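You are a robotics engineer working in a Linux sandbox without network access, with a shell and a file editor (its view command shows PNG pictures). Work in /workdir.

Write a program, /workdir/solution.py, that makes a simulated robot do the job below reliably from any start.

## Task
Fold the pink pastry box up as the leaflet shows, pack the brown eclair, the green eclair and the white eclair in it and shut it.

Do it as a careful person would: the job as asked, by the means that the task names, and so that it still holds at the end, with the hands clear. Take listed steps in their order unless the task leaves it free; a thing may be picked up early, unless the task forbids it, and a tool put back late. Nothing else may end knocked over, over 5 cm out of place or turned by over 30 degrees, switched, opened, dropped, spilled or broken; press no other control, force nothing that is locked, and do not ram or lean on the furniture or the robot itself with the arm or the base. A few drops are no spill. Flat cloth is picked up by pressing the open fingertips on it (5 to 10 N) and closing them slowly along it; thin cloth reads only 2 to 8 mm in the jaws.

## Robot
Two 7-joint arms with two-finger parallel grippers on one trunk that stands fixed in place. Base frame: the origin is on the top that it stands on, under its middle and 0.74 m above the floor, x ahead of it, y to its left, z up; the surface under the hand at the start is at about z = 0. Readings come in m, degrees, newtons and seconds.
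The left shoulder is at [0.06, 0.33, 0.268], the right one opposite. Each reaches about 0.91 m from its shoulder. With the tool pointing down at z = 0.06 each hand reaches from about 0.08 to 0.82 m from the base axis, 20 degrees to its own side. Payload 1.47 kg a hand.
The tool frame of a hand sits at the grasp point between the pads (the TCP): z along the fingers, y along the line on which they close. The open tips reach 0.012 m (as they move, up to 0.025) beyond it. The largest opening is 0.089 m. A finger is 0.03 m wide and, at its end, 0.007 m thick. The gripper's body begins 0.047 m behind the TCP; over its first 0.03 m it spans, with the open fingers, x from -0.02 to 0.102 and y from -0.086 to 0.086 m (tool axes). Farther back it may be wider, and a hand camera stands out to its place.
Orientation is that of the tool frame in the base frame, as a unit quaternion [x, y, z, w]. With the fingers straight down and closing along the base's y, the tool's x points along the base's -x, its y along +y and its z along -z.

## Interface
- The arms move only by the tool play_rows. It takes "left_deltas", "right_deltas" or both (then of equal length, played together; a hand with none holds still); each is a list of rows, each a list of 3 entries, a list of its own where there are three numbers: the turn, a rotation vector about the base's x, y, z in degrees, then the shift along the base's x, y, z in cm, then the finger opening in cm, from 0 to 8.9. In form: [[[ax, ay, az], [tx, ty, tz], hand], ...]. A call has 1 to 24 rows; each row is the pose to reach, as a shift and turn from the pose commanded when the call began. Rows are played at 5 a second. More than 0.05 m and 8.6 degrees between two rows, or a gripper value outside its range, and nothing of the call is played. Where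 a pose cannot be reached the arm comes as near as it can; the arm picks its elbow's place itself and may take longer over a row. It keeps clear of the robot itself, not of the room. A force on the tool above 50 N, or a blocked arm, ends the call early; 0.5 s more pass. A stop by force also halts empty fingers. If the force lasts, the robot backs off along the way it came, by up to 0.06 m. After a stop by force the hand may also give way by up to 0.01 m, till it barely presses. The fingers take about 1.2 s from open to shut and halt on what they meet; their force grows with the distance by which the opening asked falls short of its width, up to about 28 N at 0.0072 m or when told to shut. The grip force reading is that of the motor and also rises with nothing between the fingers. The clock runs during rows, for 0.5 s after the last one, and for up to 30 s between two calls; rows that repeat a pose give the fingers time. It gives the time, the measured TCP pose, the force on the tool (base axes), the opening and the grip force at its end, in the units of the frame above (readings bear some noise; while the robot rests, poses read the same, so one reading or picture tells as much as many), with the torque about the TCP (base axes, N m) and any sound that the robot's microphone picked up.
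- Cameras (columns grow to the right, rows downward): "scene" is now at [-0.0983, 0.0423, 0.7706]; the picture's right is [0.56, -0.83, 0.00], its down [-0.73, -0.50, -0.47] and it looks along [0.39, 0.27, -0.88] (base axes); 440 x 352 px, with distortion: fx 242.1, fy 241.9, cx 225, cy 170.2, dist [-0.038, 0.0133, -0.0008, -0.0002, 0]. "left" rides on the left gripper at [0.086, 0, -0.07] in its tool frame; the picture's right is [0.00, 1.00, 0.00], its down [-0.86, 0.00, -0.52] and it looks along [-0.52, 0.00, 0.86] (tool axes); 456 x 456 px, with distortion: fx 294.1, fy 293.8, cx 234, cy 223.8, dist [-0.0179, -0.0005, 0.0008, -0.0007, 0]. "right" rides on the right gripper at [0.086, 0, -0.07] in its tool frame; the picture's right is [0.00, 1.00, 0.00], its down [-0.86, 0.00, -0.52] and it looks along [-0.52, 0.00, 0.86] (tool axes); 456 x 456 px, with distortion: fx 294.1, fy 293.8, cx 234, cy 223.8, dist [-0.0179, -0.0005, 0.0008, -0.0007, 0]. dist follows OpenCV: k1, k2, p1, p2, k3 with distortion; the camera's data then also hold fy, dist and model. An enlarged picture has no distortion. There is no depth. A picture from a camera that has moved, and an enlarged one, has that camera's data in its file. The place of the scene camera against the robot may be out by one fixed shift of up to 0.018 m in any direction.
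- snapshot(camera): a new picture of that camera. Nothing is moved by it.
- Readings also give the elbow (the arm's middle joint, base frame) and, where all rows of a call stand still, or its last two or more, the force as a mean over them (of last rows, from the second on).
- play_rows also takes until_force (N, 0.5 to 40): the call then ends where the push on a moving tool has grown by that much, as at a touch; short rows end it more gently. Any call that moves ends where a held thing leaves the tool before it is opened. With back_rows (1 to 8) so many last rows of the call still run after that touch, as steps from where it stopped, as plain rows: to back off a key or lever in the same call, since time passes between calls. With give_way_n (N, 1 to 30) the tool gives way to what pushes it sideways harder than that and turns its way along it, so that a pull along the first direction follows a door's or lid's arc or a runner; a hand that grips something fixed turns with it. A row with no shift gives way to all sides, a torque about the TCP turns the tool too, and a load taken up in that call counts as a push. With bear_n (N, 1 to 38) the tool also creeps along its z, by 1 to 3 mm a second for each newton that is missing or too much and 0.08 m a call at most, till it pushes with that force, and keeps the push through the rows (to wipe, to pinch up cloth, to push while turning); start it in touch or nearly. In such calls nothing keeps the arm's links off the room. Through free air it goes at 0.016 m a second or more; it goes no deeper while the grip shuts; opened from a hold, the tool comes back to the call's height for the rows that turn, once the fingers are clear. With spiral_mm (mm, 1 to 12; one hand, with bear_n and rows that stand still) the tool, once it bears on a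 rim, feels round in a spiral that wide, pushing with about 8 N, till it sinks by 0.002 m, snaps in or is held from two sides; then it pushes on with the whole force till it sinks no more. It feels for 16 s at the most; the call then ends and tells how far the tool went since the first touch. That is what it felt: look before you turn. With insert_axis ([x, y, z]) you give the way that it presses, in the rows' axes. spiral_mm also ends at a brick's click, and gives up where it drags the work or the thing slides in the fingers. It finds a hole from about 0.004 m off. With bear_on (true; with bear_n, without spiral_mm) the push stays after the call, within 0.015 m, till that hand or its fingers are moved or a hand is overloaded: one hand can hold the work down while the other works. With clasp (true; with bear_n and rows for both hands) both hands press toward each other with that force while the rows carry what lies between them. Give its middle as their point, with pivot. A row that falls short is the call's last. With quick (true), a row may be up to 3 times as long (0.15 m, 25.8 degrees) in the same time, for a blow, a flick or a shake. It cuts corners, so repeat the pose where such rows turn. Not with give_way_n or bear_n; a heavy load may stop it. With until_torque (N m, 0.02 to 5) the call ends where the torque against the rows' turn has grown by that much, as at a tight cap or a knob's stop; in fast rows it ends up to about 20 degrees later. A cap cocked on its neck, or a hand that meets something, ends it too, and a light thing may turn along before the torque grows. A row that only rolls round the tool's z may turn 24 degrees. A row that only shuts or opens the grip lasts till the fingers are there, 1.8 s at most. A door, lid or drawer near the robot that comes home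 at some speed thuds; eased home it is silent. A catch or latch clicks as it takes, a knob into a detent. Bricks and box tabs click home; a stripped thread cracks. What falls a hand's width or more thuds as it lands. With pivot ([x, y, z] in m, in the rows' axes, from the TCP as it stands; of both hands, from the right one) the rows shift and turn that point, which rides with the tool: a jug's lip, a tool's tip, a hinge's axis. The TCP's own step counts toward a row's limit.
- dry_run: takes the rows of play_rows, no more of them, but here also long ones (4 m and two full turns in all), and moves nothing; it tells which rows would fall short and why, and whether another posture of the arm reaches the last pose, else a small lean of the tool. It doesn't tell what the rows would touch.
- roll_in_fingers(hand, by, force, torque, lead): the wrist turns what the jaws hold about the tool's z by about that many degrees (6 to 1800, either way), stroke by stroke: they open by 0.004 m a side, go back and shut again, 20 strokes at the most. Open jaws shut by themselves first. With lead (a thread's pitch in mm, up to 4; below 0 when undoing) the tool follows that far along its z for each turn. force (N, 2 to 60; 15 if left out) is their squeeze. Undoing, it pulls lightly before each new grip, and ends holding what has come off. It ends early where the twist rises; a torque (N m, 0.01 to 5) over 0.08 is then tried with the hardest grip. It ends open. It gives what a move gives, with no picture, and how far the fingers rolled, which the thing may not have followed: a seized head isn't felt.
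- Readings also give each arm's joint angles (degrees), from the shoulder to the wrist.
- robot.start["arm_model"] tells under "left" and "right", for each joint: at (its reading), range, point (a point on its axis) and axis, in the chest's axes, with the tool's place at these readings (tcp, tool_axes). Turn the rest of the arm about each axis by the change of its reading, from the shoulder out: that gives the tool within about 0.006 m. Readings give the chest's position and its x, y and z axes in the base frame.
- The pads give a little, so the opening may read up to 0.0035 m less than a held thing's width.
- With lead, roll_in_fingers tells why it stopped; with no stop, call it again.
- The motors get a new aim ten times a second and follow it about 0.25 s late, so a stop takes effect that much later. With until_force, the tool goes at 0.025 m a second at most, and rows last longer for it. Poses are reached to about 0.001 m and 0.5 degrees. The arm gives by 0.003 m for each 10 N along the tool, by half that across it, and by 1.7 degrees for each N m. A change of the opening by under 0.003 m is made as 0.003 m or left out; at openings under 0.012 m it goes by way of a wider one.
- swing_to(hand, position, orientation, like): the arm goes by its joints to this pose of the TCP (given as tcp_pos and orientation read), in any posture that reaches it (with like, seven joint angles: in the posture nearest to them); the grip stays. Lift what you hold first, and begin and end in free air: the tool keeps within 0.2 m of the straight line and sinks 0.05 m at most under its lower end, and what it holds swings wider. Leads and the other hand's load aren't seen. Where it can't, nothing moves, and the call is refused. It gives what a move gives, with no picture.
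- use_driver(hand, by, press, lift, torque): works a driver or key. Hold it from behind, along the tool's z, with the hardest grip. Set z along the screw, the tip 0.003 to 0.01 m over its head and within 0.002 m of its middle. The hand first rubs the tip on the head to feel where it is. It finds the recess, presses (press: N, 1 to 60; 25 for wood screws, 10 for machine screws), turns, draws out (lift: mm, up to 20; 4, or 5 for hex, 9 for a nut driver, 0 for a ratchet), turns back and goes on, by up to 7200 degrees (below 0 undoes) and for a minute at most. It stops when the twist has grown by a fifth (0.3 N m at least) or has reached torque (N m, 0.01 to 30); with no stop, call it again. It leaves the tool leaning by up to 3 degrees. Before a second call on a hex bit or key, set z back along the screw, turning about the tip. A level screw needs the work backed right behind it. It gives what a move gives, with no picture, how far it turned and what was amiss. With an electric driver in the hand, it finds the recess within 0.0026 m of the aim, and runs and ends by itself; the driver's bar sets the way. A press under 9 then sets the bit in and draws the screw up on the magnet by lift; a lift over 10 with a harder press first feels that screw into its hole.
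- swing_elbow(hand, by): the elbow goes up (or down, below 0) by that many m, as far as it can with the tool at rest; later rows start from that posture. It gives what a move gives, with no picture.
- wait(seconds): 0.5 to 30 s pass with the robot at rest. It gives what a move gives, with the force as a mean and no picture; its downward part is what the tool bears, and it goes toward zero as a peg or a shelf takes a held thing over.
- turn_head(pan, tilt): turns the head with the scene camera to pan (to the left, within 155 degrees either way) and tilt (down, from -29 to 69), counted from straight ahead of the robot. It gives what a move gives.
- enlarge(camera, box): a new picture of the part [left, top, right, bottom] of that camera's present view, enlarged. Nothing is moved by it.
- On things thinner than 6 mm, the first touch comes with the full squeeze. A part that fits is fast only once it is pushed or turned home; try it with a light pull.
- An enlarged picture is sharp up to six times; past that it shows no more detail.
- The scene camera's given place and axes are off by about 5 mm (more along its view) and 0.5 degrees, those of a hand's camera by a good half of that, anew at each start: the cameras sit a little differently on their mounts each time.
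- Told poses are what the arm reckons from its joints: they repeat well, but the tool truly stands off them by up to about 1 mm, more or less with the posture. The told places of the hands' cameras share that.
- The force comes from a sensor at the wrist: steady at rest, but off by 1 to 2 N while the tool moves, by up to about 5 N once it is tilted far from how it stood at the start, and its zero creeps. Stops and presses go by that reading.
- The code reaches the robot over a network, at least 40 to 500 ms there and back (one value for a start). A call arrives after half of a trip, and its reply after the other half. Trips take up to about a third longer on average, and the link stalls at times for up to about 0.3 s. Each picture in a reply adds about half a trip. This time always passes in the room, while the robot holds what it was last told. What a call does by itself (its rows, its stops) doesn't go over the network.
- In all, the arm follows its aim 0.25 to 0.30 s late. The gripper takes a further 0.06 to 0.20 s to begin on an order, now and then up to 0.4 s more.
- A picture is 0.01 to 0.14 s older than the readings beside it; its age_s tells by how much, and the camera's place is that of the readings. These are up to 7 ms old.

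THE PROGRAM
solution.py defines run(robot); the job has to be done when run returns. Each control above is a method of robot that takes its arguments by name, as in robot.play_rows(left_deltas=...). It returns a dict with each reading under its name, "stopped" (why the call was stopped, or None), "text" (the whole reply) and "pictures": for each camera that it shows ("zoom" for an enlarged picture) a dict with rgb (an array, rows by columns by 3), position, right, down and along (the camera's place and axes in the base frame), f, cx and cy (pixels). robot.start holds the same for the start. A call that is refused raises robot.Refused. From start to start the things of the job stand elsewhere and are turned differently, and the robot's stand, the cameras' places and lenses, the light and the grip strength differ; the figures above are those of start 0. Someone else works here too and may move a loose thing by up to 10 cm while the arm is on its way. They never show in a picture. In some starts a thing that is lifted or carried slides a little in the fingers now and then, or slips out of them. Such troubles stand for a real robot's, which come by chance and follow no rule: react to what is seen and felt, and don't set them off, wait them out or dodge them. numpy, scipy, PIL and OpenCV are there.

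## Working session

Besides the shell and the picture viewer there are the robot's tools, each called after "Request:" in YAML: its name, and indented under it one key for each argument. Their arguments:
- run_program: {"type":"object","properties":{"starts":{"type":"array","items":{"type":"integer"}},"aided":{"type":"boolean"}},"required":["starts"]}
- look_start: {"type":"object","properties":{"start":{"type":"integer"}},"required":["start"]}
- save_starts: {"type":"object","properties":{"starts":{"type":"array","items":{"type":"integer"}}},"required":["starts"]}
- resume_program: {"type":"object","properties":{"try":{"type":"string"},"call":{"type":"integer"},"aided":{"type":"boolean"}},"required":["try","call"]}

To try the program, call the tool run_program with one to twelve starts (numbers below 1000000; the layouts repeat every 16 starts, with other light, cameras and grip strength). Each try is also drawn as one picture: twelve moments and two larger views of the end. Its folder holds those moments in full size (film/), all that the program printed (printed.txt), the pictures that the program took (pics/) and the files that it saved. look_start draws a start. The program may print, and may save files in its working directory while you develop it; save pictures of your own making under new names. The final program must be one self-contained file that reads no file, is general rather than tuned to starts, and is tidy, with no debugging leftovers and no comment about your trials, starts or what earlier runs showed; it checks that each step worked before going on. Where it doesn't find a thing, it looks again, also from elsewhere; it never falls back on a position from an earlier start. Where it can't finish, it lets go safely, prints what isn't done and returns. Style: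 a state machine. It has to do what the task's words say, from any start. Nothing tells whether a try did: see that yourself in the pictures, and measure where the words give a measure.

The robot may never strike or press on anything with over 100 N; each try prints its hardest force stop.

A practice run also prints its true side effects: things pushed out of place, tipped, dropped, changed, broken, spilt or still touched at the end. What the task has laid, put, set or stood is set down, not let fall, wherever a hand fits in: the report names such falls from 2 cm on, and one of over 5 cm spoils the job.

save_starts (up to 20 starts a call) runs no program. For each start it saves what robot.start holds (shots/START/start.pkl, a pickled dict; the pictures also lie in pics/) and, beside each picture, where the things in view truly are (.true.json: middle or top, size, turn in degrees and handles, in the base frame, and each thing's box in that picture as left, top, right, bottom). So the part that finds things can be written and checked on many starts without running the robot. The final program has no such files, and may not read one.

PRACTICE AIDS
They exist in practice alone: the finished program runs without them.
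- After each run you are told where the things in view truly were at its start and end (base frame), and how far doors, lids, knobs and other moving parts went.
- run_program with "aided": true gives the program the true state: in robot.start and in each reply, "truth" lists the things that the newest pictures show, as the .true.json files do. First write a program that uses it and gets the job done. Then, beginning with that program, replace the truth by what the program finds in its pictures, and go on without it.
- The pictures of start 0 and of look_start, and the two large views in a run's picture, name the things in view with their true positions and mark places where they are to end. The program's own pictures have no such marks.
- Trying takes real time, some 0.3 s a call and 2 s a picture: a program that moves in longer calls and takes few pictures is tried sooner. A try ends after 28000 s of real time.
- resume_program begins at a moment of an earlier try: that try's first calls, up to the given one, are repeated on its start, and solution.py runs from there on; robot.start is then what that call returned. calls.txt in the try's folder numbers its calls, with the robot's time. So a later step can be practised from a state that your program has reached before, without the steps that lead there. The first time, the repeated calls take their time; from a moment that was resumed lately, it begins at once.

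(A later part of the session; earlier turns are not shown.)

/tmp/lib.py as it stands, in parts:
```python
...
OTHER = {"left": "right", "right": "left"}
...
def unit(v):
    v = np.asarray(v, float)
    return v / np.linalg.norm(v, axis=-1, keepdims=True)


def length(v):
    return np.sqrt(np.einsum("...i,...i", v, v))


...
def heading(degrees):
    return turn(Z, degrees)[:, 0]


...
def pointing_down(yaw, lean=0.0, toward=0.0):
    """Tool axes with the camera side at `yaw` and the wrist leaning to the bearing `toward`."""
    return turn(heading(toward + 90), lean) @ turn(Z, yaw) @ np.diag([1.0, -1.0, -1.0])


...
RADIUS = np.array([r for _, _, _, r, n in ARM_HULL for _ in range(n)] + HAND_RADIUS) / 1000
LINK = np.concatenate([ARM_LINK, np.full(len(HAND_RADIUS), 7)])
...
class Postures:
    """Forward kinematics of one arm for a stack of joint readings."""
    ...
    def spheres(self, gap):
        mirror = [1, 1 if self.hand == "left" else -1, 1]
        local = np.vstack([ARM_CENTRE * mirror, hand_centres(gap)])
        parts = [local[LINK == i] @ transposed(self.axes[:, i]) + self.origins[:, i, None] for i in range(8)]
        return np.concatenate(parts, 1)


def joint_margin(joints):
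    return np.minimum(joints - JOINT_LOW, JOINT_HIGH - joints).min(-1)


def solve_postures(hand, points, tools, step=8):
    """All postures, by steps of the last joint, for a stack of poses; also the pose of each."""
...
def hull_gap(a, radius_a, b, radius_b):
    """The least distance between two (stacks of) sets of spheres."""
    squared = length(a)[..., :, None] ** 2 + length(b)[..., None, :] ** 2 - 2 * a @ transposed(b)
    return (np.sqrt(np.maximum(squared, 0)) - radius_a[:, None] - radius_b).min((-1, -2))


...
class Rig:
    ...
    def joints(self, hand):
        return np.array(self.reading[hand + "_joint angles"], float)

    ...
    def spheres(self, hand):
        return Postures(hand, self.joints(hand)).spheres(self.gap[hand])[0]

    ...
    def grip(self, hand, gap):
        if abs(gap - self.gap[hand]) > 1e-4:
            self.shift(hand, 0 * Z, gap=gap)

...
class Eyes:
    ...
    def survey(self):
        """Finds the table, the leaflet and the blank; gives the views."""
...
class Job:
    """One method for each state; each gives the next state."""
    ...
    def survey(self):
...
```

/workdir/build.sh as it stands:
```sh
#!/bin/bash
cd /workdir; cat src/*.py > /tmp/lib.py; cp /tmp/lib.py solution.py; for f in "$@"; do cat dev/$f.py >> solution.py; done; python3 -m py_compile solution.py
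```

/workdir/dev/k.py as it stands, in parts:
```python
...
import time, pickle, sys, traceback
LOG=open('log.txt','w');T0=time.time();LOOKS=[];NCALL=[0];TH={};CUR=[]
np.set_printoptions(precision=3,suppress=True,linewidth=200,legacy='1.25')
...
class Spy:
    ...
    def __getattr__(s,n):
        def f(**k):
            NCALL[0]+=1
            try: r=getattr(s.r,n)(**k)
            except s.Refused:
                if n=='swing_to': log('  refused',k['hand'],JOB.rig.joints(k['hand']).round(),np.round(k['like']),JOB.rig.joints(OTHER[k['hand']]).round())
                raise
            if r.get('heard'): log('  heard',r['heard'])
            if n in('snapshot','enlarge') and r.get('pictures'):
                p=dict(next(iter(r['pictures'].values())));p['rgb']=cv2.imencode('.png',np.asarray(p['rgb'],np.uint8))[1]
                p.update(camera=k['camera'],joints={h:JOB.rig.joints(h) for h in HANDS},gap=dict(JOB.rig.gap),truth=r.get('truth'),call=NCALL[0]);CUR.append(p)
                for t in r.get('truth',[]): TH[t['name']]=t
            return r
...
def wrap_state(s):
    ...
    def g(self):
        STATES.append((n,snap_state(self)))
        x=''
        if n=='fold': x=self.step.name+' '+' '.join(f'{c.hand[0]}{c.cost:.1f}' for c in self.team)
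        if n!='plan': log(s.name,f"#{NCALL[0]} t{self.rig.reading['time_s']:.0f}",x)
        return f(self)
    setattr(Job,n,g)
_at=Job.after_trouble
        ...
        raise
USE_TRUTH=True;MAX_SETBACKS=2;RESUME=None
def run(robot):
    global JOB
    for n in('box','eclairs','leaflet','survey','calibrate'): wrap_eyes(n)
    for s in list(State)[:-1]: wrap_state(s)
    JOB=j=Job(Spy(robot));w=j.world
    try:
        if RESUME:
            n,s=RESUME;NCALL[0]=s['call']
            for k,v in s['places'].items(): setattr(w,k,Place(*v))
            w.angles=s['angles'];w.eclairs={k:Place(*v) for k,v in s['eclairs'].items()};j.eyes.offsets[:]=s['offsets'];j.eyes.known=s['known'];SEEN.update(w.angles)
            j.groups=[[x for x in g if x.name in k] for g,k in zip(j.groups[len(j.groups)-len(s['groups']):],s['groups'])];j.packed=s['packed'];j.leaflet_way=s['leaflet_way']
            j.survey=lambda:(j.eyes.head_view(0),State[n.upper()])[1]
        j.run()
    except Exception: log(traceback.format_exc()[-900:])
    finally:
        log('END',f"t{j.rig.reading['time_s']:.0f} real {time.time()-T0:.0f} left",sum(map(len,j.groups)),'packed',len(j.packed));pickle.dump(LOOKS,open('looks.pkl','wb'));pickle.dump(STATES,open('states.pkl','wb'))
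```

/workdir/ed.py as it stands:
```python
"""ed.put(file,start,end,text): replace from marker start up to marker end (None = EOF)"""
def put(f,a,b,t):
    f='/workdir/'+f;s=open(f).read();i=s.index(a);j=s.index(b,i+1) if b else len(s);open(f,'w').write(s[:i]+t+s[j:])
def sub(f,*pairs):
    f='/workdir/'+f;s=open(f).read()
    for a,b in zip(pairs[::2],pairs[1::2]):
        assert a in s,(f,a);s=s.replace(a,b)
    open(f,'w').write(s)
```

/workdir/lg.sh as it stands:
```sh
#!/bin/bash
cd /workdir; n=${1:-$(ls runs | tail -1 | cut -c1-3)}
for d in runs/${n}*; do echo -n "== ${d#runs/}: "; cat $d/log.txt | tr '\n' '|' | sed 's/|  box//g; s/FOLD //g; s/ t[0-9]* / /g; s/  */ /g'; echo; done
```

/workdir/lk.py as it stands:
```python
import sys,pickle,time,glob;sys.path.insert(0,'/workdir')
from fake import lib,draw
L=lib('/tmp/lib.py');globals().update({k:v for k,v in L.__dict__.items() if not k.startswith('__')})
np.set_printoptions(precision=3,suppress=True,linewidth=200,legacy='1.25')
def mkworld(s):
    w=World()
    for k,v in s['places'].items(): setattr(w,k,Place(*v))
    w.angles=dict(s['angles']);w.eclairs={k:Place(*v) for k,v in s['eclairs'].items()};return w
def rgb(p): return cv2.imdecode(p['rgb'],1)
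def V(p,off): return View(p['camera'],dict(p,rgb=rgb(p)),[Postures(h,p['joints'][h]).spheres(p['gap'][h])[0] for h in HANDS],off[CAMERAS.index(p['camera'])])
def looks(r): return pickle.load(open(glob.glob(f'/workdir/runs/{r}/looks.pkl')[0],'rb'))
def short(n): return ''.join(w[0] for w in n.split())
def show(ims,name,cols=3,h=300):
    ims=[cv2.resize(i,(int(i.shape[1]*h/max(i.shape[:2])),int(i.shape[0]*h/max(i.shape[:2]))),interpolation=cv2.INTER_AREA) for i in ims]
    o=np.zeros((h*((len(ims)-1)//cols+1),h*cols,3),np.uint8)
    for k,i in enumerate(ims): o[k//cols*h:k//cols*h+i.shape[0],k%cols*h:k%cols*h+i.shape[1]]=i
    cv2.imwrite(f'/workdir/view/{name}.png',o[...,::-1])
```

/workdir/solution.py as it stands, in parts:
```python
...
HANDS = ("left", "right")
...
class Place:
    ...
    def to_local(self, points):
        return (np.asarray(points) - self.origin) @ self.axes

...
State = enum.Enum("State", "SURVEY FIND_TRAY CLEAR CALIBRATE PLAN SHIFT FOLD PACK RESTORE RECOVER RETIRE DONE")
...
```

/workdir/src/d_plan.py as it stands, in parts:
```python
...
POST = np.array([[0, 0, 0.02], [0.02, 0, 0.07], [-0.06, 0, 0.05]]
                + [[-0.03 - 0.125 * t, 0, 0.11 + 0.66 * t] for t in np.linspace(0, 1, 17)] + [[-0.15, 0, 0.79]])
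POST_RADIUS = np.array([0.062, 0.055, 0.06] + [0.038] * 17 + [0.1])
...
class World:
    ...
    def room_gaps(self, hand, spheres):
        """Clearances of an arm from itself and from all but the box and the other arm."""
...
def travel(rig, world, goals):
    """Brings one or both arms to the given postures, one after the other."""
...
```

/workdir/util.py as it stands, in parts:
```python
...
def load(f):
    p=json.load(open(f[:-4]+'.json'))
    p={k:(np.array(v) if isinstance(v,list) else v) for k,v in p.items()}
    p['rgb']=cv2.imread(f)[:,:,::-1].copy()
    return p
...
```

Request:
run_program:
  starts: [0,3,4]
  aided: true

```text
start 0: the program ran to its end; ended at 322 s after 164 calls; force stops 0; side effects: none; picture: runs/060_start0/film.png
truly, at the start (base frame, m): pink pastry box middle [0.124, 0.187, 0.002], turned 143.0 degrees; eclair middle [0.293, 0.477, 0.017], turned 42.0 degrees; pink pastry box inside top [0.123, 0.186, 0.003], turned 143.0 degrees; eclair middle [0.34, 0.524, 0.017], turned 45.0 degrees; eclair middle [0.387, 0.57, 0.017], turned 48.0 degrees; leaflet middle [0.281, 0.016, 0.133], turned -132.0 degrees; eclair tray middle [0.34, 0.524, 0.005], turned 45.0 degrees; pink pastry box left front ear middle [0.262, 0.202, 0.002], turned to -0.0 degrees (shut 90.0, open 0.0); pink pastry box left side middle [0.206, 0.126, 0.002], turned to -0.0 degrees (shut 90.0, open 0.0); door lever middle [0.442, 0.953, 0.281], turned to -0.0 degrees (shut 0.0, open 40.0); pink pastry box left back ear middle [0.15, 0.051, 0.002], turned to 0.0 degrees (shut 90.0, open 0.0); pink pastry box inner wall middle [0.215, 0.309, 0.002], turned to 0.0 degrees (shut 90.0, open 0.0)
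truly, at the end (base frame, m): pink pastry box middle [0.225, 0.187, 0.002], turned 161.0 degrees; eclair middle [0.293, 0.477, 0.017], turned 42.0 degrees; pink pastry box inside top [0.225, 0.186, 0.003], turned 161.0 degrees; eclair middle [0.34, 0.524, 0.017], turned 45.0 degrees; eclair middle [0.387, 0.57, 0.017], turned 48.0 degrees; pink pastry box right back ear middle [0.114, 0.126, 0.025], turned to -1.0 degrees (shut 90.0, open 0.0); pink pastry box right side middle [0.144, 0.215, 0.026], turned to 69.8 degrees (shut 90.0, open 0.0); pink pastry box left front ear middle [0.337, 0.25, 0.025], turned to -1.3 degrees (shut 90.0, open 0.0); pink pastry box front wall middle [0.256, 0.277, 0.002], turned to 0.1 degrees (shut 90.0, open 0.0); pink pastry box wall top middle [0.265, 0.305, 0.002], turned to -0.0 degrees (shut 90.0, open 0.0); pink pastry box inner wall middle [0.274, 0.331, 0.002], turned to -0.0 degrees (shut 90.0, open 0.0); pink pastry box right front ear middle [0.174, 0.305, 0.025], turned to -1.0 degrees (shut 90.0, open 0.0); pink pastry box left side middle [0.306, 0.16, 0.026], turned to 69.0 degrees (shut 90.0, open 0.0); pink pastry box back wall middle [0.195, 0.098, 0.002], turned to -0.0 degrees (shut 90.0, open 0.0); pink pastry box right lid wing middle [0.079, 0.039, 0.002], turned to 0.0 degrees (shut 90.0, open 0.0); pink pastry box lid middle [0.166, 0.013, 0.002], turned to -0.0 degrees (shut 90.0, open 0.0)
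truly, parts that move: pink pastry box left front ear turns from 90 (shut) to 0 (open) degrees: -0 at the start, -1.4 to -0 on the way, -1.3 at the end; pink pastry box left side turns from 90 (shut) to 0 (open) degrees: -0 at the start, -0 to 135 on the way, 69 at the end; door lever turns from 0 (shut) to 40 (open) degrees: -0 at the start, -0 to -0 on the way, -0 at the end; pink pastry box left back ear turns from 90 (shut) to 0 (open) degrees: 0 at the start, -1.4 to 0.1 on the way, -1.3 at the end; pink pastry box inner wall turns from 90 (shut) to 0 (open) degrees: 0 at the start, 0 to 0 on the way, -0 at the end; pink pastry box wall top turns from 90 (shut) to 0 (open) degrees: -0 at the start, -0 to -0 on the way, -0 at the end; pink pastry box front wall turns from 90 (shut) to 0 (open) degrees: -0 at the start, -0 to 0.1 on the way, 0.1 at the end; pink pastry box right front ear turns from 90 (shut) to 0 (open) degrees: -0 at the start, -3.3 to -0 on the way, -1 at the end

start 3: the program ran to its end; ended at 458 s after 242 calls; force stops 0; side effects: none; picture: runs/060_start3/film.png
truly, at the start (base frame, m): pink pastry box middle [0.087, -0.156, 0.002], turned -27.0 degrees; eclair middle [0.06, -0.521, 0.017], turned -31.0 degrees; pink pastry box inside top [0.088, -0.155, 0.003], turned -27.0 degrees; eclair middle [0.119, -0.551, 0.017], turned -28.0 degrees; eclair middle [0.178, -0.581, 0.017], turned -24.0 degrees; pink pastry box right lid wing middle [0.253, -0.03, 0.002], turned to 0.0 degrees (shut 90.0, open 0.0); eclair tray middle [0.119, -0.551, 0.005], turned -28.0 degrees; pink pastry box right back ear middle [0.221, -0.118, 0.002], turned to 0.0 degrees (shut 90.0, open 0.0); pink pastry box lid middle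 [0.17, 0.008, 0.002], turned to 0.0 degrees (shut 90.0, open 0.0); pink pastry box lid flap middle [0.208, 0.084, 0.002], turned to 0.0 degrees (shut 90.0, open 0.0); pink pastry box right side middle [0.178, -0.202, 0.002], turned to -0.0 degrees (shut 90.0, open 0.0); pink pastry box back wall middle [0.13, -0.072, 0.002], turned to -0.0 degrees (shut 90.0, open 0.0); pink pastry box left lid wing middle [0.09, 0.052, 0.002], turned to 0.0 degrees (shut 90.0, open 0.0)
truly, at the end (base frame, m): pink pastry box middle [0.142, -0.098, 0.002], turned -51.0 degrees; eclair middle [0.06, -0.521, 0.017], turned -31.0 degrees; pink pastry box inside top [0.144, -0.097, 0.004], turned -51.0 degrees; eclair middle [0.119, -0.551, 0.017], turned -28.0 degrees; eclair middle [0.178, -0.581, 0.017], turned -24.0 degrees; pink pastry box inner wall middle [0.024, -0.194, 0.002], turned to 1.2 degrees (shut 90.0, open 0.0); pink pastry box wall top middle [0.046, -0.176, 0.002], turned to 0.5 degrees (shut 90.0, open 0.0); pink pastry box front wall middle [0.069, -0.158, 0.003], turned to -1.9 degrees (shut 90.0, open 0.0); pink pastry box left back ear middle [0.162, 0.028, 0.025], turned to -1.2 degrees (shut 90.0, open 0.0); pink pastry box left front ear middle [0.015, -0.091, 0.027], turned to -1.2 degrees (shut 90.0, open 0.0); pink pastry box right front ear middle [0.129, -0.23, 0.024], turned to -19.7 degrees (shut 90.0, open 0.0); pink pastry box left side middle [0.089, -0.032, 0.026], turned to 69.1 degrees (shut 90.0, open 0.0); pink pastry box left lid wing middle [0.231, 0.09, 0.002], turned to 0.0 degrees (shut 90.0, open 0.0); pink pastry box back wall middle [0.216, -0.039, 0.002], turned to 0.7 degrees (shut 90.0, open 0.0); pink pastry box right side middle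 [0.196, -0.164, 0.027], turned to 70.9 degrees (shut 90.0, open 0.0); pink pastry box lid middle [0.286, 0.017, 0.002], turned to -0.0 degrees (shut 90.0, open 0.0)
truly, parts that move: pink pastry box right lid wing turns from 90 (shut) to 0 (open) degrees: 0 at the start, 0 to 0 on the way, 0 at the end; pink pastry box right back ear turns from 90 (shut) to 0 (open) degrees: 0 at the start, -7.9 to 86 on the way, 86 at the end; pink pastry box lid turns from 90 (shut) to 0 (open) degrees: 0 at the start, -0.3 to 0 on the way, -0 at the end; pink pastry box lid flap turns from 90 (shut) to 0 (open) degrees: 0 at the start, 0 to 0 on the way, -0 at the end; pink pastry box right side turns from 90 (shut) to 0 (open) degrees: -0 at the start, -0 to 138.9 on the way, 70.9 at the end; pink pastry box back wall turns from 90 (shut) to 0 (open) degrees: -0 at the start, -0 to 0.7 on the way, 0.7 at the end; pink pastry box left lid wing turns from 90 (shut) to 0 (open) degrees: 0 at the start, 0 to 0 on the way, 0 at the end; pink pastry box inner wall turns from 90 (shut) to 0 (open) degrees: 0 at the start, 0 to 1.2 on the way, 1.2 at the end

start 4: the program ran to its end; ended at 926 s after 444 calls; force stops 0; side effects: eclair was let fall 3 cm into its place; picture: runs/060_start4/film.png
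truly, at the start (base frame, m): pink pastry box middle [0.137, 0.196, 0.002], turned 179.0 degrees; eclair middle [0.2, 0.502, 0.017], turned 139.0 degrees; pink pastry box inside top [0.136, 0.195, 0.003], turned 179.0 degrees; eclair middle [0.148, 0.542, 0.017], turned 142.0 degrees; eclair middle [0.096, 0.583, 0.017], turned 145.0 degrees; door lever middle [-0.161, 0.886, 0.281], turned to -0.0 degrees (shut 0.0, open 40.0); leaflet middle [0.426, 0.26, 0.133], turned -93.0 degrees; eclair tray middle [0.148, 0.542, 0.005], turned 142.0 degrees; pink pastry box left back ear middle [0.237, 0.1, 0.002], turned to 0.0 degrees (shut 90.0, open 0.0); pink pastry box left lid wing middle [0.224, 0.007, 0.002], turned to 0.0 degrees (shut 90.0, open 0.0); pink pastry box left side middle [0.239, 0.194, 0.002], turned to -0.0 degrees (shut 90.0, open 0.0); pink pastry box back wall middle [0.135, 0.101, 0.002], turned to -0.0 degrees (shut 90.0, open 0.0); pink pastry box lid middle [0.133, 0.012, 0.002], turned to 0.0 degrees (shut 90.0, open 0.0); pink pastry box left front ear middle [0.24, 0.289, 0.002], turned to -0.0 degrees (shut 90.0, open 0.0); pink pastry box lid flap middle [0.131, -0.073, 0.002], turned to 0.0 degrees (shut 90.0, open 0.0)
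truly, at the end (base frame, m): pink pastry box middle [0.241, 0.16, 0.002], turned -176.0 degrees; eclair middle [0.197, 0.312, 0.013], turned 7.0 degrees; pink pastry box inside top [0.241, 0.159, 0.003], turned -176.0 degrees; eclair middle [0.148, 0.542, 0.017], turned 142.0 degrees; eclair middle [0.096, 0.583, 0.017], turned 145.0 degrees; eclair tray middle [0.148, 0.542, 0.005], turned 142.0 degrees; leaflet middle [0.472, 0.532, 0.133], turned -93.0 degrees; pink pastry box wall top middle [0.236, 0.226, 0.053], turned to 79.9 degrees (shut 90.0, open 0.0); pink pastry box front wall middle [0.236, 0.23, 0.027], turned to 89.5 degrees (shut 90.0, open 0.0); pink pastry box inner wall middle [0.237, 0.222, 0.029], turned to 99.1 degrees (shut 90.0, open 0.0); pink pastry box right side middle [0.164, 0.155, 0.027], turned to 88.7 degrees (shut 90.0, open 0.0); pink pastry box left side middle [0.317, 0.165, 0.027], turned to 89.4 degrees (shut 90.0, open 0.0); pink pastry box right back ear middle [0.197, 0.089, 0.028], turned to 83.9 degrees (shut 90.0, open 0.0); pink pastry box left back ear middle [0.294, 0.095, 0.027], turned to 84.8 degrees (shut 90.0, open 0.0); pink pastry box back wall middle [0.247, 0.07, 0.016], turned to 34.9 degrees (shut 90.0, open 0.0)
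truly, parts that move: door lever turns from 0 (shut) to 40 (open) degrees: -0 at the start, -0 to -0 on the way, -0 at the end; pink pastry box left back ear turns from 90 (shut) to 0 (open) degrees: 0 at the start, -2.4 to 86.8 on the way, 84.8 at the end; pink pastry box left lid wing turns from 90 (shut) to 0 (open) degrees: 0 at the start, 0 to 163.7 on the way, 85.3 at the end; pink pastry box left side turns from 90 (shut) to 0 (open) degrees: -0 at the start, -0 to 135.8 on the way, 89.4 at the end; pink pastry box back wall turns from 90 (shut) to 0 (open) degrees: -0 at the start, -0.6 to 57.2 on the way, 34.9 at the end; pink pastry box lid turns from 90 (shut) to 0 (open) degrees: 0 at the start, -2.1 to 9.1 on the way, 2.1 at the end; pink pastry box left front ear turns from 90 (shut) to 0 (open) degrees: -0 at the start, -2.4 to 117.3 on the way, 89.6 at the end; pink pastry box lid flap turns from 90 (shut) to 0 (open) degrees: 0 at the start, 0 to 96.1 on the way, 47.7 at the end
```

```bash
cd /workdir && ./lg.sh
```

```text
== 060_start0: SURVEY #0 | survey (121 189 143.3) (281 20 -130.8) (295 99 -135.8)|FIND_TRAY #16 | ecl g(341 524 45.0) b(292 478 40.9) w(388 570 47.2)|CLEAR #20 | leaflet (280 21 -131.5) [0.281, 0.016, 0.133] -132.0| leaflet (561 348 -131.2) [0.557, 0.342, 0.133] -131.0|CALIBRATE #34 | calibrate (123 188 143.4) (561 348 -131.2) (295 99 -135.8)|#58 left side l1.6 r0.3|TROUBLE an arm came to another posture than planned fold:1969 take_places:695 travel:2125 travel:685 swing:424|RECOVER #62 |#65 left side l1.0 r0.6 (123 187 144.8) ls=69 |SHIFT #88 |#105 right side r1.0 l0.1 (225 187 160.4) rs=18 |TROUBLE the right side did not stay folded fold:1977|RECOVER #127 |#134 right side r0.5 l0.0 (225 187 161.2) rs=70 |#155 left back ear r0.2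 l0.2| refused left [ 100. 44. -110. 153. -128. -59. 89.] [ 90. 42. -112. 154. -132. -56. 100.] [ 15. 31. 73. 130. -65. 36. -27.]| refused left [ 100. 44. -110. 153. -128. -59. 89.] [ 95. 43. -111. 154. -130. -57. 94.] [ 15. 31. 73. 130. -65. 36. -27.]|TROUBLE swing_to was refused: it found no way there; nothing moved fold:1969 take_places:695 travel:2125 travel:685 swing:420 swing:415|RECOVER #158 |TROUBLE a hand fell short recover:2026 shift:403 through:400|RECOVER #162 |TROUBLE a hand fell short recover:2026 shift:403 through:400|END real 358 left 12 packed 0|
== 060_start3: SURVEY #0 | survey (86 -158 -26.8) (-209 -168 79.0) (-150 -180 90.0)|FIND_TRAY #17 | ecl g(118 -552 152.6) b(60 -522 149.6) w(175 -582 154.5)|CLEAR #22 |CALIBRATE #22 | calibrate (86 -158 -26.6) (-209 -168 79.0) (-150 -180 90.0)|SHIFT #46 (146 -167 -26.3) |#59 left side l0.5 r0.6 (147 -169 -25.2) ls=69 |SHIFT #82 |#104 right side r1.5 l1.1 (147 -153 -45.9) rs=25 |TROUBLE the right side did not stay folded fold:1977|RECOVER #128 |#135 right side r0.5 l0.6 (150 -152 -44.3) rs=75 rfe=-20 |SHIFT #156 |#174 right back ear r0.4 l0.8|TROUBLE no free way for the arms fold:1969 take_places:695 travel:2125 travel:687|RECOVER #175 |#180 right back ear r0.4 l0.8 (143 -98 -51.1) rs=71 rbe=86 |#199 left back ear l0.7 r1.7|TROUBLE a hand fell short fold:1973 hold:1063 touch_down:1033 through:400|RECOVER #212 |#219 left back ear l0.2 r0.8|TROUBLE a hand fell short fold:1973 hold:1063 touch_down:1033 through:400|RECOVER #227 |#234 left back ear l0.2 r0.8|TROUBLE a hand fell short fold:1973 hold:1063 touch_down:1033 through:400|END real 490 left 11 packed 0|
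== 060_start4: SURVEY #0 | survey (138 194 178.9) (429 257 -92.0) (345 170 -90.0)|FIND_TRAY #18 | ecl g(149 545 141.8)| ecl g(149 545 142.1) b(201 504 139.5) w(97 586 145.1)|CLEAR #25 | leaflet (429 262 -92.8) [0.426, 0.26, 0.133] -93.0| leaflet (471 539 -89.0) [0.472, 0.532, 0.133] -93.0|CALIBRATE #41 | calibrate (136 196 178.8) (471 539 -89.0) (345 170 -90.0)|#65 left side r0.3 l1.5 (135 196 178.8) ls=71 |SHIFT #92 |#115 right side r0.2 l0.7 (259 153 161.7) rs=16 |TROUBLE the right side did not stay folded fold:1977|RECOVER #137 |#144 right side r0.0 l0.3 (259 154 162.8) rs=71 |#165 left back ear r0.1 l0.3 (254 154 161.5) ls=64 lbe=84 |#180 right back ear r0.1 l0.3 (257 153 162.9) rs=66 rbe=84 |#195 left front ear l0.5 r0.2 (256 153 163.2) ls=67 lfe=72 |SHIFT #210 (254 92 -160.0) ls=71 |#227 right front ear r0.7 l0.5 (257 94 -160.8) rfe=72 |#246 front wall l1.4 r0.4 (255 93 -160.4) fw=50 wt=4 iw=23 rs=69 |#271 inner wall l0.6 r1.0 r1.5| heard click, click (256 93 -160.5) fw=90 wt=80 iw=99 ls=89 lfe=90 rs=89 rfe=90 |#301 lid flap r0.6 l0.6 (255 94 -160.4) lf=46 |#322 right lid wing l0.8 r0.6 (253 94 -160.5) rlw=85 |#342 left lid wing r0.7 l0.5 (253 94 -160.9) llw=85 |#363 back wall r0.7 l0.4 (252 95 -161.2) bw=14 |#384 back wall r0.4 l0.4 (252 94 -161.1) bw=38 |SHIFT #403 (241 160 -176.2) bw=35 |PACK #420 | ecl g(147 542 139.1) w(98 584 144.0) b(201 502 137.6)|TROUBLE a hand fell short pack:1994 carry:1790 go_along:1632 through:400|RECOVER #429 |PACK #434 | ecl g(148 543 140.2) w(98 584 144.4)|TROUBLE the brown eclair is not where it was pack:1988|RECOVER #438 |PACK #441 | ecl g(148 542 139.1) w(98 584 144.4)|TROUBLE the brown eclair is not where it was pack:1988|END real 991 left 1 packed 0|
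```

```bash
cd /workdir && python3 - <<'E'
from ed import *
sub('dev/k.py','''            if r.get('heard')''','''            TRACE.append((NCALL[0],n,k,{a:b for a,b in r.items() if a not in('pictures','truth')}))
            if r.get('heard')''','LOOKS=[];','LOOKS=[];TRACE=[];',"pickle.dump(STATES,open('states.pkl','wb'))","pickle.dump(STATES,open('states.pkl','wb'));pickle.dump(TRACE,open('trace.pkl','wb'))",
'''            except s.Refused:
''','''            except s.Refused:
                NCALL[0]-=1
''')
E
cat > res.py <<'E'
"""res.py RUN CALL [max_setbacks] [max_calls]: build solution.py resuming from the state that began at CALL"""
import sys,pickle,subprocess,numpy as np
S=pickle.load(open(f'runs/{sys.argv[1]}/states.pkl','rb'));n,s=[x for x in S if x[1]['call']==int(sys.argv[2])][0]
if n in('fold','shift','pack'): n='plan'
subprocess.run(['./build.sh','k'])
open('solution.py','a').write(f"RESUME=pickle.loads({pickle.dumps((n,s))!r})\n"+(f"MAX_SETBACKS={sys.argv[3]}\n" if len(sys.argv)>3 else '')+(f"MAX_STATES={sys.argv[4]}\n" if len(sys.argv)>4 else ''))
E
python3 - <<'E'
from ed import *
sub('dev/k.py',"        return f(self)\n","        return f(self) if sum(x[0]!='plan' for x in STATES)<=MAX_STATES else State.DONE\n",'MAX_SETBACKS=2;','MAX_SETBACKS=2;MAX_STATES=999;')
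E
cat >> lk.py <<'E'
def trace(r): return pickle.load(open(glob.glob(f'/workdir/runs/{r}/trace.pkl')[0],'rb'))
def states(r): return pickle.load(open(glob.glob(f'/workdir/runs/{r}/states.pkl')[0],'rb'))
def tr(r,a,b,box=None):
    box=box or mkworld([s for n,s in states(r) if s['call']<=a][-1]).box
    for n,name,k,x in trace(r):
        if a<=n<=b and name=='play_rows':
            for h in HANDS:
                if h+'_deltas' in k: print(n,h[0],len(k[h+'_deltas']),(box.to_local(x[h+'_tcp_pos'])*1e3).round(1),'F',(np.array(x[h+'_force'])@box.axes).round(),round(x[h+'_finger_gap']*1e3),(x['stopped'] or '')[:18])
E
python3 res.py 060_start3 219 0 1
```

```text
(no output)
```

Request:
resume_program:
  try: "060_start3"
  call: 219
  aided: true

```text
start 3: the program ran to its end; ended at 444 s after 10 calls; force stops 0; side effects: none; picture: runs/061_start3/film.png
truly, at the start (base frame, m): pink pastry box middle [0.087, -0.156, 0.002], turned -27.0 degrees; eclair middle [0.06, -0.521, 0.017], turned -31.0 degrees; pink pastry box inside top [0.088, -0.155, 0.003], turned -27.0 degrees; eclair middle [0.119, -0.551, 0.017], turned -28.0 degrees; eclair middle [0.178, -0.581, 0.017], turned -24.0 degrees; pink pastry box right lid wing middle [0.253, -0.03, 0.002], turned to 0.0 degrees (shut 90.0, open 0.0); eclair tray middle [0.119, -0.551, 0.005], turned -28.0 degrees; pink pastry box right back ear middle [0.221, -0.118, 0.002], turned to 0.0 degrees (shut 90.0, open 0.0); pink pastry box lid middle [0.17, 0.008, 0.002], turned to 0.0 degrees (shut 90.0, open 0.0); pink pastry box lid flap middle [0.208, 0.084, 0.002], turned to 0.0 degrees (shut 90.0, open 0.0); pink pastry box right side middle [0.178, -0.202, 0.002], turned to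 -0.0 degrees (shut 90.0, open 0.0); pink pastry box back wall middle [0.13, -0.072, 0.002], turned to -0.0 degrees (shut 90.0, open 0.0); pink pastry box left lid wing middle [0.09, 0.052, 0.002], turned to 0.0 degrees (shut 90.0, open 0.0)
truly, at the end (base frame, m): pink pastry box middle [0.142, -0.098, 0.002], turned -51.0 degrees; eclair middle [0.06, -0.521, 0.017], turned -31.0 degrees; pink pastry box inside top [0.144, -0.097, 0.004], turned -51.0 degrees; eclair middle [0.119, -0.551, 0.017], turned -28.0 degrees; eclair middle [0.178, -0.581, 0.017], turned -24.0 degrees; pink pastry box inner wall middle [0.024, -0.194, 0.002], turned to 1.2 degrees (shut 90.0, open 0.0); pink pastry box wall top middle [0.046, -0.176, 0.002], turned to 0.5 degrees (shut 90.0, open 0.0); pink pastry box front wall middle [0.069, -0.158, 0.003], turned to -1.9 degrees (shut 90.0, open 0.0); pink pastry box left back ear middle [0.162, 0.028, 0.025], turned to -1.2 degrees (shut 90.0, open 0.0); pink pastry box left front ear middle [0.015, -0.091, 0.027], turned to -1.2 degrees (shut 90.0, open 0.0); pink pastry box right front ear middle [0.129, -0.23, 0.024], turned to -19.7 degrees (shut 90.0, open 0.0); pink pastry box left side middle [0.089, -0.032, 0.026], turned to 69.1 degrees (shut 90.0, open 0.0); pink pastry box left lid wing middle [0.231, 0.09, 0.002], turned to 0.0 degrees (shut 90.0, open 0.0); pink pastry box back wall middle [0.216, -0.039, 0.002], turned to 0.7 degrees (shut 90.0, open 0.0); pink pastry box right side middle [0.196, -0.164, 0.027], turned to 70.9 degrees (shut 90.0, open 0.0); pink pastry box lid middle [0.286, 0.017, 0.002], turned to -0.0 degrees (shut 90.0, open 0.0)
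truly, parts that move: pink pastry box right lid wing turns from 90 (shut) to 0 (open) degrees: 0 at the start, 0 to 0 on the way, 0 at the end; pink pastry box right back ear turns from 90 (shut) to 0 (open) degrees: 0 at the start, -7.9 to 86 on the way, 86 at the end; pink pastry box lid turns from 90 (shut) to 0 (open) degrees: 0 at the start, -0.3 to 0 on the way, -0 at the end; pink pastry box lid flap turns from 90 (shut) to 0 (open) degrees: 0 at the start, 0 to 0 on the way, -0 at the end; pink pastry box right side turns from 90 (shut) to 0 (open) degrees: -0 at the start, -0 to 138.9 on the way, 70.9 at the end; pink pastry box back wall turns from 90 (shut) to 0 (open) degrees: -0 at the start, -0 to 0.7 on the way, 0.7 at the end; pink pastry box left lid wing turns from 90 (shut) to 0 (open) degrees: 0 at the start, 0 to 0 on the way, 0 at the end; pink pastry box inner wall turns from 90 (shut) to 0 (open) degrees: 0 at the start, 0 to 1.2 on the way, 1.2 at the end
```

```bash
cd /workdir && ./lg.sh; ./py <<'E'
print(trace('061*')[-1][3]['text'])
E
python3 res.py 060_start4 115 0 1
```

```text
== 061_start3: #221 left back ear l0.2 r0.8|TROUBLE a hand fell short fold:1973 hold:1063 touch_down:1033 through:400|END real 344 left 11 packed 0|
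time_s: 444.1
left_tcp_pos: [0.135, 0.0505, 0.1064]
left_orientation: [0.997, 0.077, 0.002, 0.0]
left_force: [0.1, 0.1, 0.1]
left_wrist_torque: [-0.03, 0.0, -0.01]
left_finger_gap: 0.0
left_finger_force: 22.6
left_joint angles: [-43.6, 49.7, 116.0, 158.5, -51.6, 61.4, 123.3]
left_elbow: [0.2438, 0.4401, 0.475]
right_tcp_pos: [0.0164, -0.1918, 0.0432]
right_orientation: [0.709, 0.638, 0.3, 0.017]
right_force: [0.0, -1.2, -0.2]
right_wrist_torque: [0.14, 0.0, 0.08]
right_finger_gap: 0.0
right_finger_force: 22.8
right_joint angles: [-119.9, 47.0, -86.7, 163.1, -152.0, -31.5, -141.6]
right_elbow: [-0.0931, -0.4911, 0.4659]
right hand out of reach, approached as far as the arm can: row 5 (row 5: the arm would meet the robot's body; short by 0.009 m and 0.0 degrees)
right joints allow a turn about the tool's z of: [80.0, -60.0]
chest position: [0.0001, 0.0001, 0.268]
chest axes: [[1.0, 0.0, 0.0], [0.0, 1.0, 0.0], [0.0, 0.0, 1.0]]
head pan, tilt: [-0.1, 68.7]
```

Request:
resume_program:
  try: "060_start4"
  call: 115
  aided: true

```text
start 4: the program ran to its end; ended at 309 s after 24 calls; force stops 0; side effects: none; picture: runs/062_start4/film.png
truly, at the start (base frame, m): pink pastry box middle [0.137, 0.196, 0.002], turned 179.0 degrees; eclair middle [0.2, 0.502, 0.017], turned 139.0 degrees; pink pastry box inside top [0.136, 0.195, 0.003], turned 179.0 degrees; eclair middle [0.148, 0.542, 0.017], turned 142.0 degrees; eclair middle [0.096, 0.583, 0.017], turned 145.0 degrees; door lever middle [-0.161, 0.886, 0.281], turned to -0.0 degrees (shut 0.0, open 40.0); leaflet middle [0.426, 0.26, 0.133], turned -93.0 degrees; eclair tray middle [0.148, 0.542, 0.005], turned 142.0 degrees; pink pastry box left back ear middle [0.237, 0.1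, 0.002], turned to 0.0 degrees (shut 90.0, open 0.0); pink pastry box left lid wing middle [0.224, 0.007, 0.002], turned to 0.0 degrees (shut 90.0, open 0.0); pink pastry box left side middle [0.239, 0.194, 0.002], turned to -0.0 degrees (shut 90.0, open 0.0); pink pastry box back wall middle [0.135, 0.101, 0.002], turned to -0.0 degrees (shut 90.0, open 0.0); pink pastry box lid middle [0.133, 0.012, 0.002], turned to 0.0 degrees (shut 90.0, open 0.0); pink pastry box left front ear middle [0.24, 0.289, 0.002], turned to -0.0 degrees (shut 90.0, open 0.0); pink pastry box lid flap middle [0.131, -0.073, 0.002], turned to 0.0 degrees (shut 90.0, open 0.0)
truly, at the end (base frame, m): pink pastry box middle [0.261, 0.154, 0.002], turned 162.0 degrees; pink pastry box inside top [0.26, 0.152, 0.003], turned 162.0 degrees; eclair middle [0.148, 0.542, 0.017], turned 142.0 degrees; eclair middle [0.096, 0.583, 0.017], turned 145.0 degrees; pink pastry box left side middle [0.341, 0.127, 0.026], turned to 70.6 degrees (shut 90.0, open 0.0); pink pastry box left front ear middle [0.372, 0.217, 0.025], turned to -1.0 degrees (shut 90.0, open 0.0); pink pastry box right side middle [0.165, 0.186, 0.009], turned to 16.6 degrees (shut 90.0, open 0.0); pink pastry box right back ear middle [0.135, 0.096, 0.009], turned to 0.2 degrees (shut 90.0, open 0.0); pink pastry box front wall middle [0.29, 0.244, 0.002], turned to 0.1 degrees (shut 90.0, open 0.0); pink pastry box wall top middle [0.3, 0.271, 0.002], turned to -0.0 degrees (shut 90.0, open 0.0); pink pastry box inner wall middle [0.309, 0.298, 0.002], turned to -0.0 degrees (shut 90.0, open 0.0); pink pastry box left back ear middle [0.312, 0.037, 0.025], turned to -1.0 degrees (shut 90.0, open 0.0); pink pastry box right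 front ear middle [0.195, 0.276, 0.009], turned to 0.0 degrees (shut 90.0, open 0.0); pink pastry box back wall middle [0.231, 0.064, 0.002], turned to 0.0 degrees (shut 90.0, open 0.0); pink pastry box right lid wing middle [0.115, 0.005, 0.002], turned to 0.0 degrees (shut 90.0, open 0.0); pink pastry box lid middle [0.202, -0.021, 0.002], turned to 0.0 degrees (shut 90.0, open 0.0)
truly, parts that move: door lever turns from 0 (shut) to 40 (open) degrees: -0 at the start, -0 to -0 on the way, -0 at the end; pink pastry box left back ear turns from 90 (shut) to 0 (open) degrees: 0 at the start, -2.4 to 0.1 on the way, -1 at the end; pink pastry box left lid wing turns from 90 (shut) to 0 (open) degrees: 0 at the start, 0 to 0 on the way, 0 at the end; pink pastry box left side turns from 90 (shut) to 0 (open) degrees: -0 at the start, -0 to 135.8 on the way, 70.6 at the end; pink pastry box back wall turns from 90 (shut) to 0 (open) degrees: -0 at the start, -0 to 0.2 on the way, 0 at the end; pink pastry box lid turns from 90 (shut) to 0 (open) degrees: 0 at the start, 0 to 0 on the way, 0 at the end; pink pastry box left front ear turns from 90 (shut) to 0 (open) degrees: -0 at the start, -2.4 to -0 on the way, -1 at the end; pink pastry box lid flap turns from 90 (shut) to 0 (open) degrees: 0 at the start, 0 to 0 on the way, 0 at the end
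```

```bash
cd /workdir && ./lg.sh; ./py <<'E'
tr('062*',115,150)
E
```

```text
== 062_start4: #117 right side r0.2 l0.7 (260 154 161.6) rs=17 |TROUBLE the right side did not stay folded fold:1977|END real 254 left 13 packed 0|Traceback (most recent call last):
  File "/tmp/_s.py", line 2, in <module>
    tr('062*',115,150)
    ~~^^^^^^^^^^^^^^^^
  File "/workdir/lk.py", line 21, in tr
    box=box or mkworld([s for n,s in states(r) if s['call']<=a][-1]).box
                       ~~~~~~~~~~~~~~~~~~~~~~~~~~~~~~~~~~~~~~~~^^^^
IndexError: list index out of range
```

```bash
cd /workdir && ./py <<'E'
tr('062*',118,150)
print([ (l['after']['places']['box']) for l in looks('062*')])
E
```

```text
118 r 1 [-85.2  -0.  105.5] F [ 0. -0.  1.] 0 
126 l 4 [-25.  -47.   35.7] F [-0.  0. -0.] 0 
127 l 11 [-25.2 -46.7  30.3] F [ 0. -0.  1.] 0 stopped in row 8 (
128 l 13 [-23.9 -47.2  28.9] F [-8.  1. 31.] 0 
129 r 4 [152.8  45.2  29.4] F [0. 0. 1.] 0 
130 r 11 [152.7  44.8  24.4] F [0. 0. 1.] 0 stopped in row 8 (
131 r 1 [152.8  44.7  24.4] F [0. 0. 0.] 0 
132 r 17 [143.   45.6  24.6] F [1. 0. 0.] 0 stopped in row 13 
133 r 22 [59.2 44.6 53.7] F [0. 1. 0.] 0 
134 r 8 [117.4  44.1 105.9] F [ 0. -0.  0.] 0 
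135 l 4 [-22.6 -47.6  43.2] F [-0.  1. -0.] 0 
136 l 4 [-51.7 -46.6 105.9] F [-0.  0.  0.] 0 
[array([  0.26 ,   0.154, 159.374]), array([  0.26 ,   0.154, 161.613])]
```

```bash
cd /workdir && cat >> lk.py <<'E'
def near(h,q,oq=None,gap=0):
    s=Postures(h,np.array(q,float)).spheres(gap)[0];out=[]
    def m(name,ia,B,RB,ib=None):
        ia=np.nonzero(ia)[0];d=length(s[ia][:,None]-B)-RADIUS[ia][:,None]-RB;i,j=np.unravel_index(d.argmin(),d.shape);out.append(f'{name} {d.min()*1e3:.0f} (s{ia[i]}/L{LINK[ia[i]]}-{j if ib is None else np.nonzero(ib)[0][j]})')
    for a in range(0,5): b=LINK==a;m(f'L{a}',LINK>=max(a+3,4),s[b],RADIUS[b],b)
    m('post',LINK>0,POST,POST_RADIUS)
    if oq is not None: m('other',LINK>0,Postures(OTHER[h],np.array(oq,float)).spheres(0)[0],RADIUS)
    return ', '.join(out)
E
./py <<'E'
print(near('right',[-119.9,47,-86.7,163.1,-152,-31.5,-141.6],[-43.6, 49.7, 116.0, 158.5, -51.6, 61.4, 123.3]))
for q in([100,44,-110,153,-128,-59,89],[90,42,-112,154,-132,-56,100]): print(near('left',q,[15,31,73,130,-65,36,-27]),Postures('left',np.array(q)).tcp)
E
sed -n 420,431p runs/060_start4/calls.txt | tr '\n' '|'
```

```text
L0 28 (s42/L7-2), L1 40 (s34/L6-5), L2 95 (s32/L6-12), L3 174 (s32/L6-15), L4 152 (s39/L7-25), post 75 (s40/L7-4), other 167 (s40/L7-42)
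L0 115 (s42/L7-3), L1 94 (s42/L7-5), L2 141 (s33/L6-12), L3 174 (s32/L6-15), L4 112 (s38/L7-25), post 126 (s16/L3-11), other 19 (s15/L3-32) [[0.278 0.27  0.105]]
L0 103 (s42/L7-3), L1 81 (s42/L7-5), L2 136 (s32/L6-12), L3 173 (s32/L6-15), L4 117 (s38/L7-25), post 153 (s14/L2-10), other 26 (s14/L2-32) [[0.274 0.328 0.104]]
420 887.9 s snapshot|421 891.6 s swing_to|422 893.5 s swing_to|423 893.9 s snapshot|424 896.3 s play_rows|425 899.2 s play_rows|426 900.6 s play_rows|427 901.9 s play_rows|428 903.5 s play_rows|429 909.2 s play_rows|430 910.6 s play_rows|431 912.4 s play_rows|
```

```bash
cd /workdir && cat > dev/x2.py <<'E'


def run(robot):
    import pickle
    j=Job(robot);j.survey();rig,w=j.rig,j.world;out=[];R=np.random.default_rng(1);bad=0
    for n in range(110):
        h=HANDS[n%2];o=rig.spheres(OTHER[h])
        while True:
            p=R.uniform([0,-.3,.1],[.4,.3,.16]);J=solve_postures(h,p[None],pointing_down(R.uniform(0,360),R.uniform(0,50),R.uniform(0,360))[None])[0]
            if not len(J): continue
            S=Postures(h,J).spheres(0);g=np.min(w.room_gaps(h,S)+[hull_gap(S,RADIUS,o,RADIUS)],0);J=J[(g>.045)&(joint_margin(J)>20)&(Postures(h,J).elbow[:,2]>.42)]
            if len(J): break
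        try: rig.grip(h,0);travel(rig,w,{h:J[R.integers(len(J))]})
        except Trouble as e: bad+=1
        for h in HANDS:
            for k in range(8):
                d=unit(heading(k*45+R.uniform(0,45))+Z*R.normal(-.1,.2))
                t=robot.dry_run(**{h+'_deltas':[[[0,0,0],(d*.8*i).tolist(),0] for i in range(1,25)]})['text']
                out.append((h,rig.joints(h),rig.joints(OTHER[h]),d,t))
    pickle.dump(out,open('dry.pkl','wb'));print(bad)
E
./build.sh x2
```

```text
(no output)
```

Request:
run_program:
  starts: [5]
  aided: true

```text
start 5: the program ran to its end; ended at 1070 s after 2233 calls; force stops 0; side effects: none; picture: runs/063_start5/film.png
truly, at the start (base frame, m): pink pastry box middle [0.147, -0.176, 0.002], turned 0.0 degrees; eclair middle [0.056, -0.6, 0.017], turned 48.0 degrees; pink pastry box inside top [0.147, -0.174, 0.003], turned 0.0 degrees; eclair middle [0.098, -0.549, 0.017], turned 51.0 degrees; eclair middle [0.139, -0.498, 0.017], turned 54.0 degrees; eclair tray middle [0.098, -0.549, 0.005], turned 51.0 degrees; pink pastry box right back ear middle [0.248, -0.081, 0.002], turned to 0.0 degrees (shut 90.0, open 0.0); pink pastry box right lid wing middle [0.237, 0.012, 0.002], turned to 0.0 degrees (shut 90.0, open 0.0); pink pastry box right side middle [0.249, -0.175, 0.002], turned to -0.0 degrees (shut 90.0, open 0.0)
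truly, at the end (base frame, m): pink pastry box middle [0.147, -0.176, 0.002], turned 0.0 degrees; eclair middle [0.056, -0.6, 0.017], turned 48.0 degrees; pink pastry box inside top [0.147, -0.174, 0.003], turned 0.0 degrees; pink pastry box lid flap middle [0.145, 0.093, 0.002], turned to 0.0 degrees (shut 90.0, open 0.0); pink pastry box right side middle [0.249, -0.175, 0.002], turned to -0.0 degrees (shut 90.0, open 0.0); pink pastry box right back ear middle [0.248, -0.081, 0.002], turned to 0.0 degrees (shut 90.0, open 0.0); pink pastry box lid middle [0.146, 0.009, 0.002], turned to -0.0 degrees (shut 90.0, open 0.0); pink pastry box right lid wing middle [0.237, 0.012, 0.002], turned to 0.0 degrees (shut 90.0, open 0.0); pink pastry box right front ear middle [0.25, -0.27, 0.002], turned to -0.0 degrees (shut 90.0, open 0.0); pink pastry box left lid wing middle [0.055, 0.011, 0.002], turned to 0.0 degrees (shut 90.0, open 0.0); pink pastry box back wall middle [0.146, -0.081, 0.002], turned to -0.0 degrees (shut 90.0, open 0.0); pink pastry box front wall middle [0.148, -0.27, 0.002], turned to -0.0 degrees (shut 90.0, open 0.0); pink pastry box wall top middle [0.148, -0.299, 0.002], turned to -0.0 degrees (shut 90.0, open 0.0); pink pastry box inner wall middle [0.148, -0.328, 0.002], turned to 0.0 degrees (shut 90.0, open 0.0); pink pastry box left back ear middle [0.044, -0.082, 0.002], turned to 0.0 degrees (shut 90.0, open 0.0); pink pastry box left side middle [0.045, -0.176, 0.002], turned to -0.0 degrees (shut 90.0, open 0.0)
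truly, parts that move: pink pastry box right back ear turns from 90 (shut) to 0 (open) degrees: 0 at the start, 0 to 0 on the way, 0 at the end; pink pastry box right lid wing turns from 90 (shut) to 0 (open) degrees: 0 at the start, 0 to 0 on the way, 0 at the end; pink pastry box right side turns from 90 (shut) to 0 (open) degrees: -0 at the start, -0 to -0 on the way, -0 at the end; pink pastry box right front ear turns from 90 (shut) to 0 (open) degrees: -0 at the start, -0 to -0 on the way, -0 at the end; pink pastry box back wall turns from 90 (shut) to 0 (open) degrees: -0 at the start, -0 to -0 on the way, -0 at the end; pink pastry box lid turns from 90 (shut) to 0 (open) degrees: -0 at the start, -0 to -0 on the way, -0 at the end; pink pastry box lid flap turns from 90 (shut) to 0 (open) degrees: 0 at the start, 0 to 0 on the way, 0 at the end; pink pastry box front wall turns from 90 (shut) to 0 (open) degrees: -0 at the start, -0 to -0 on the way, -0 at the end
12
```

```bash
cd /workdir && ./py <<'E'
import collections
D=pickle.load(open('runs/063_start5/dry.pkl','rb'))
c=collections.Counter(re.sub(r'[\d.]+','N',t)[:130] for *_,t in D)
for k,v in c.most_common(8): print(v,k)
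print([t for *_,t in D if 'body' in t][3][:700])
E
```

```text
1205 every row is in reach
19 left hand would fall short: row N, N, N, N, N, N, N, N, N, N, N, N (row N: the arm would meet the robot's body; short by N m and N
15 left hand would fall short: row N, N, N, N, N, N, N, N, N, N, N, N, N (row N: the arm would meet the robot's body; short by N m an
11 right hand would fall short: row N, N, N, N, N, N, N, N, N, N, N, N, N (row N: the arm would meet the other arm; short by N m and 
11 left hand would fall short: row N, N, N, N, N, N, N, N, N, N (row N: the arm would meet the robot's body; short by N m and N degre
11 left hand would fall short: row N, N, N, N, N (row N: the arm would meet the other arm; short by N m and N degrees; no clear postu
10 right hand would fall short: row N, N, N, N, N, N, N, N, N, N, N (row N: the arm would meet the robot's body; short by N m and N d
10 left hand would fall short: row N, N, N, N, N, N, N, N, N, N, N (row N: the arm would meet the robot's body; short by N m and N de
right hand would fall short: row 21, 24 (row 21: the arm would meet the robot's body; short by 0.008 m and 0.0 degrees; another posture of the arm reaches the last pose)
```

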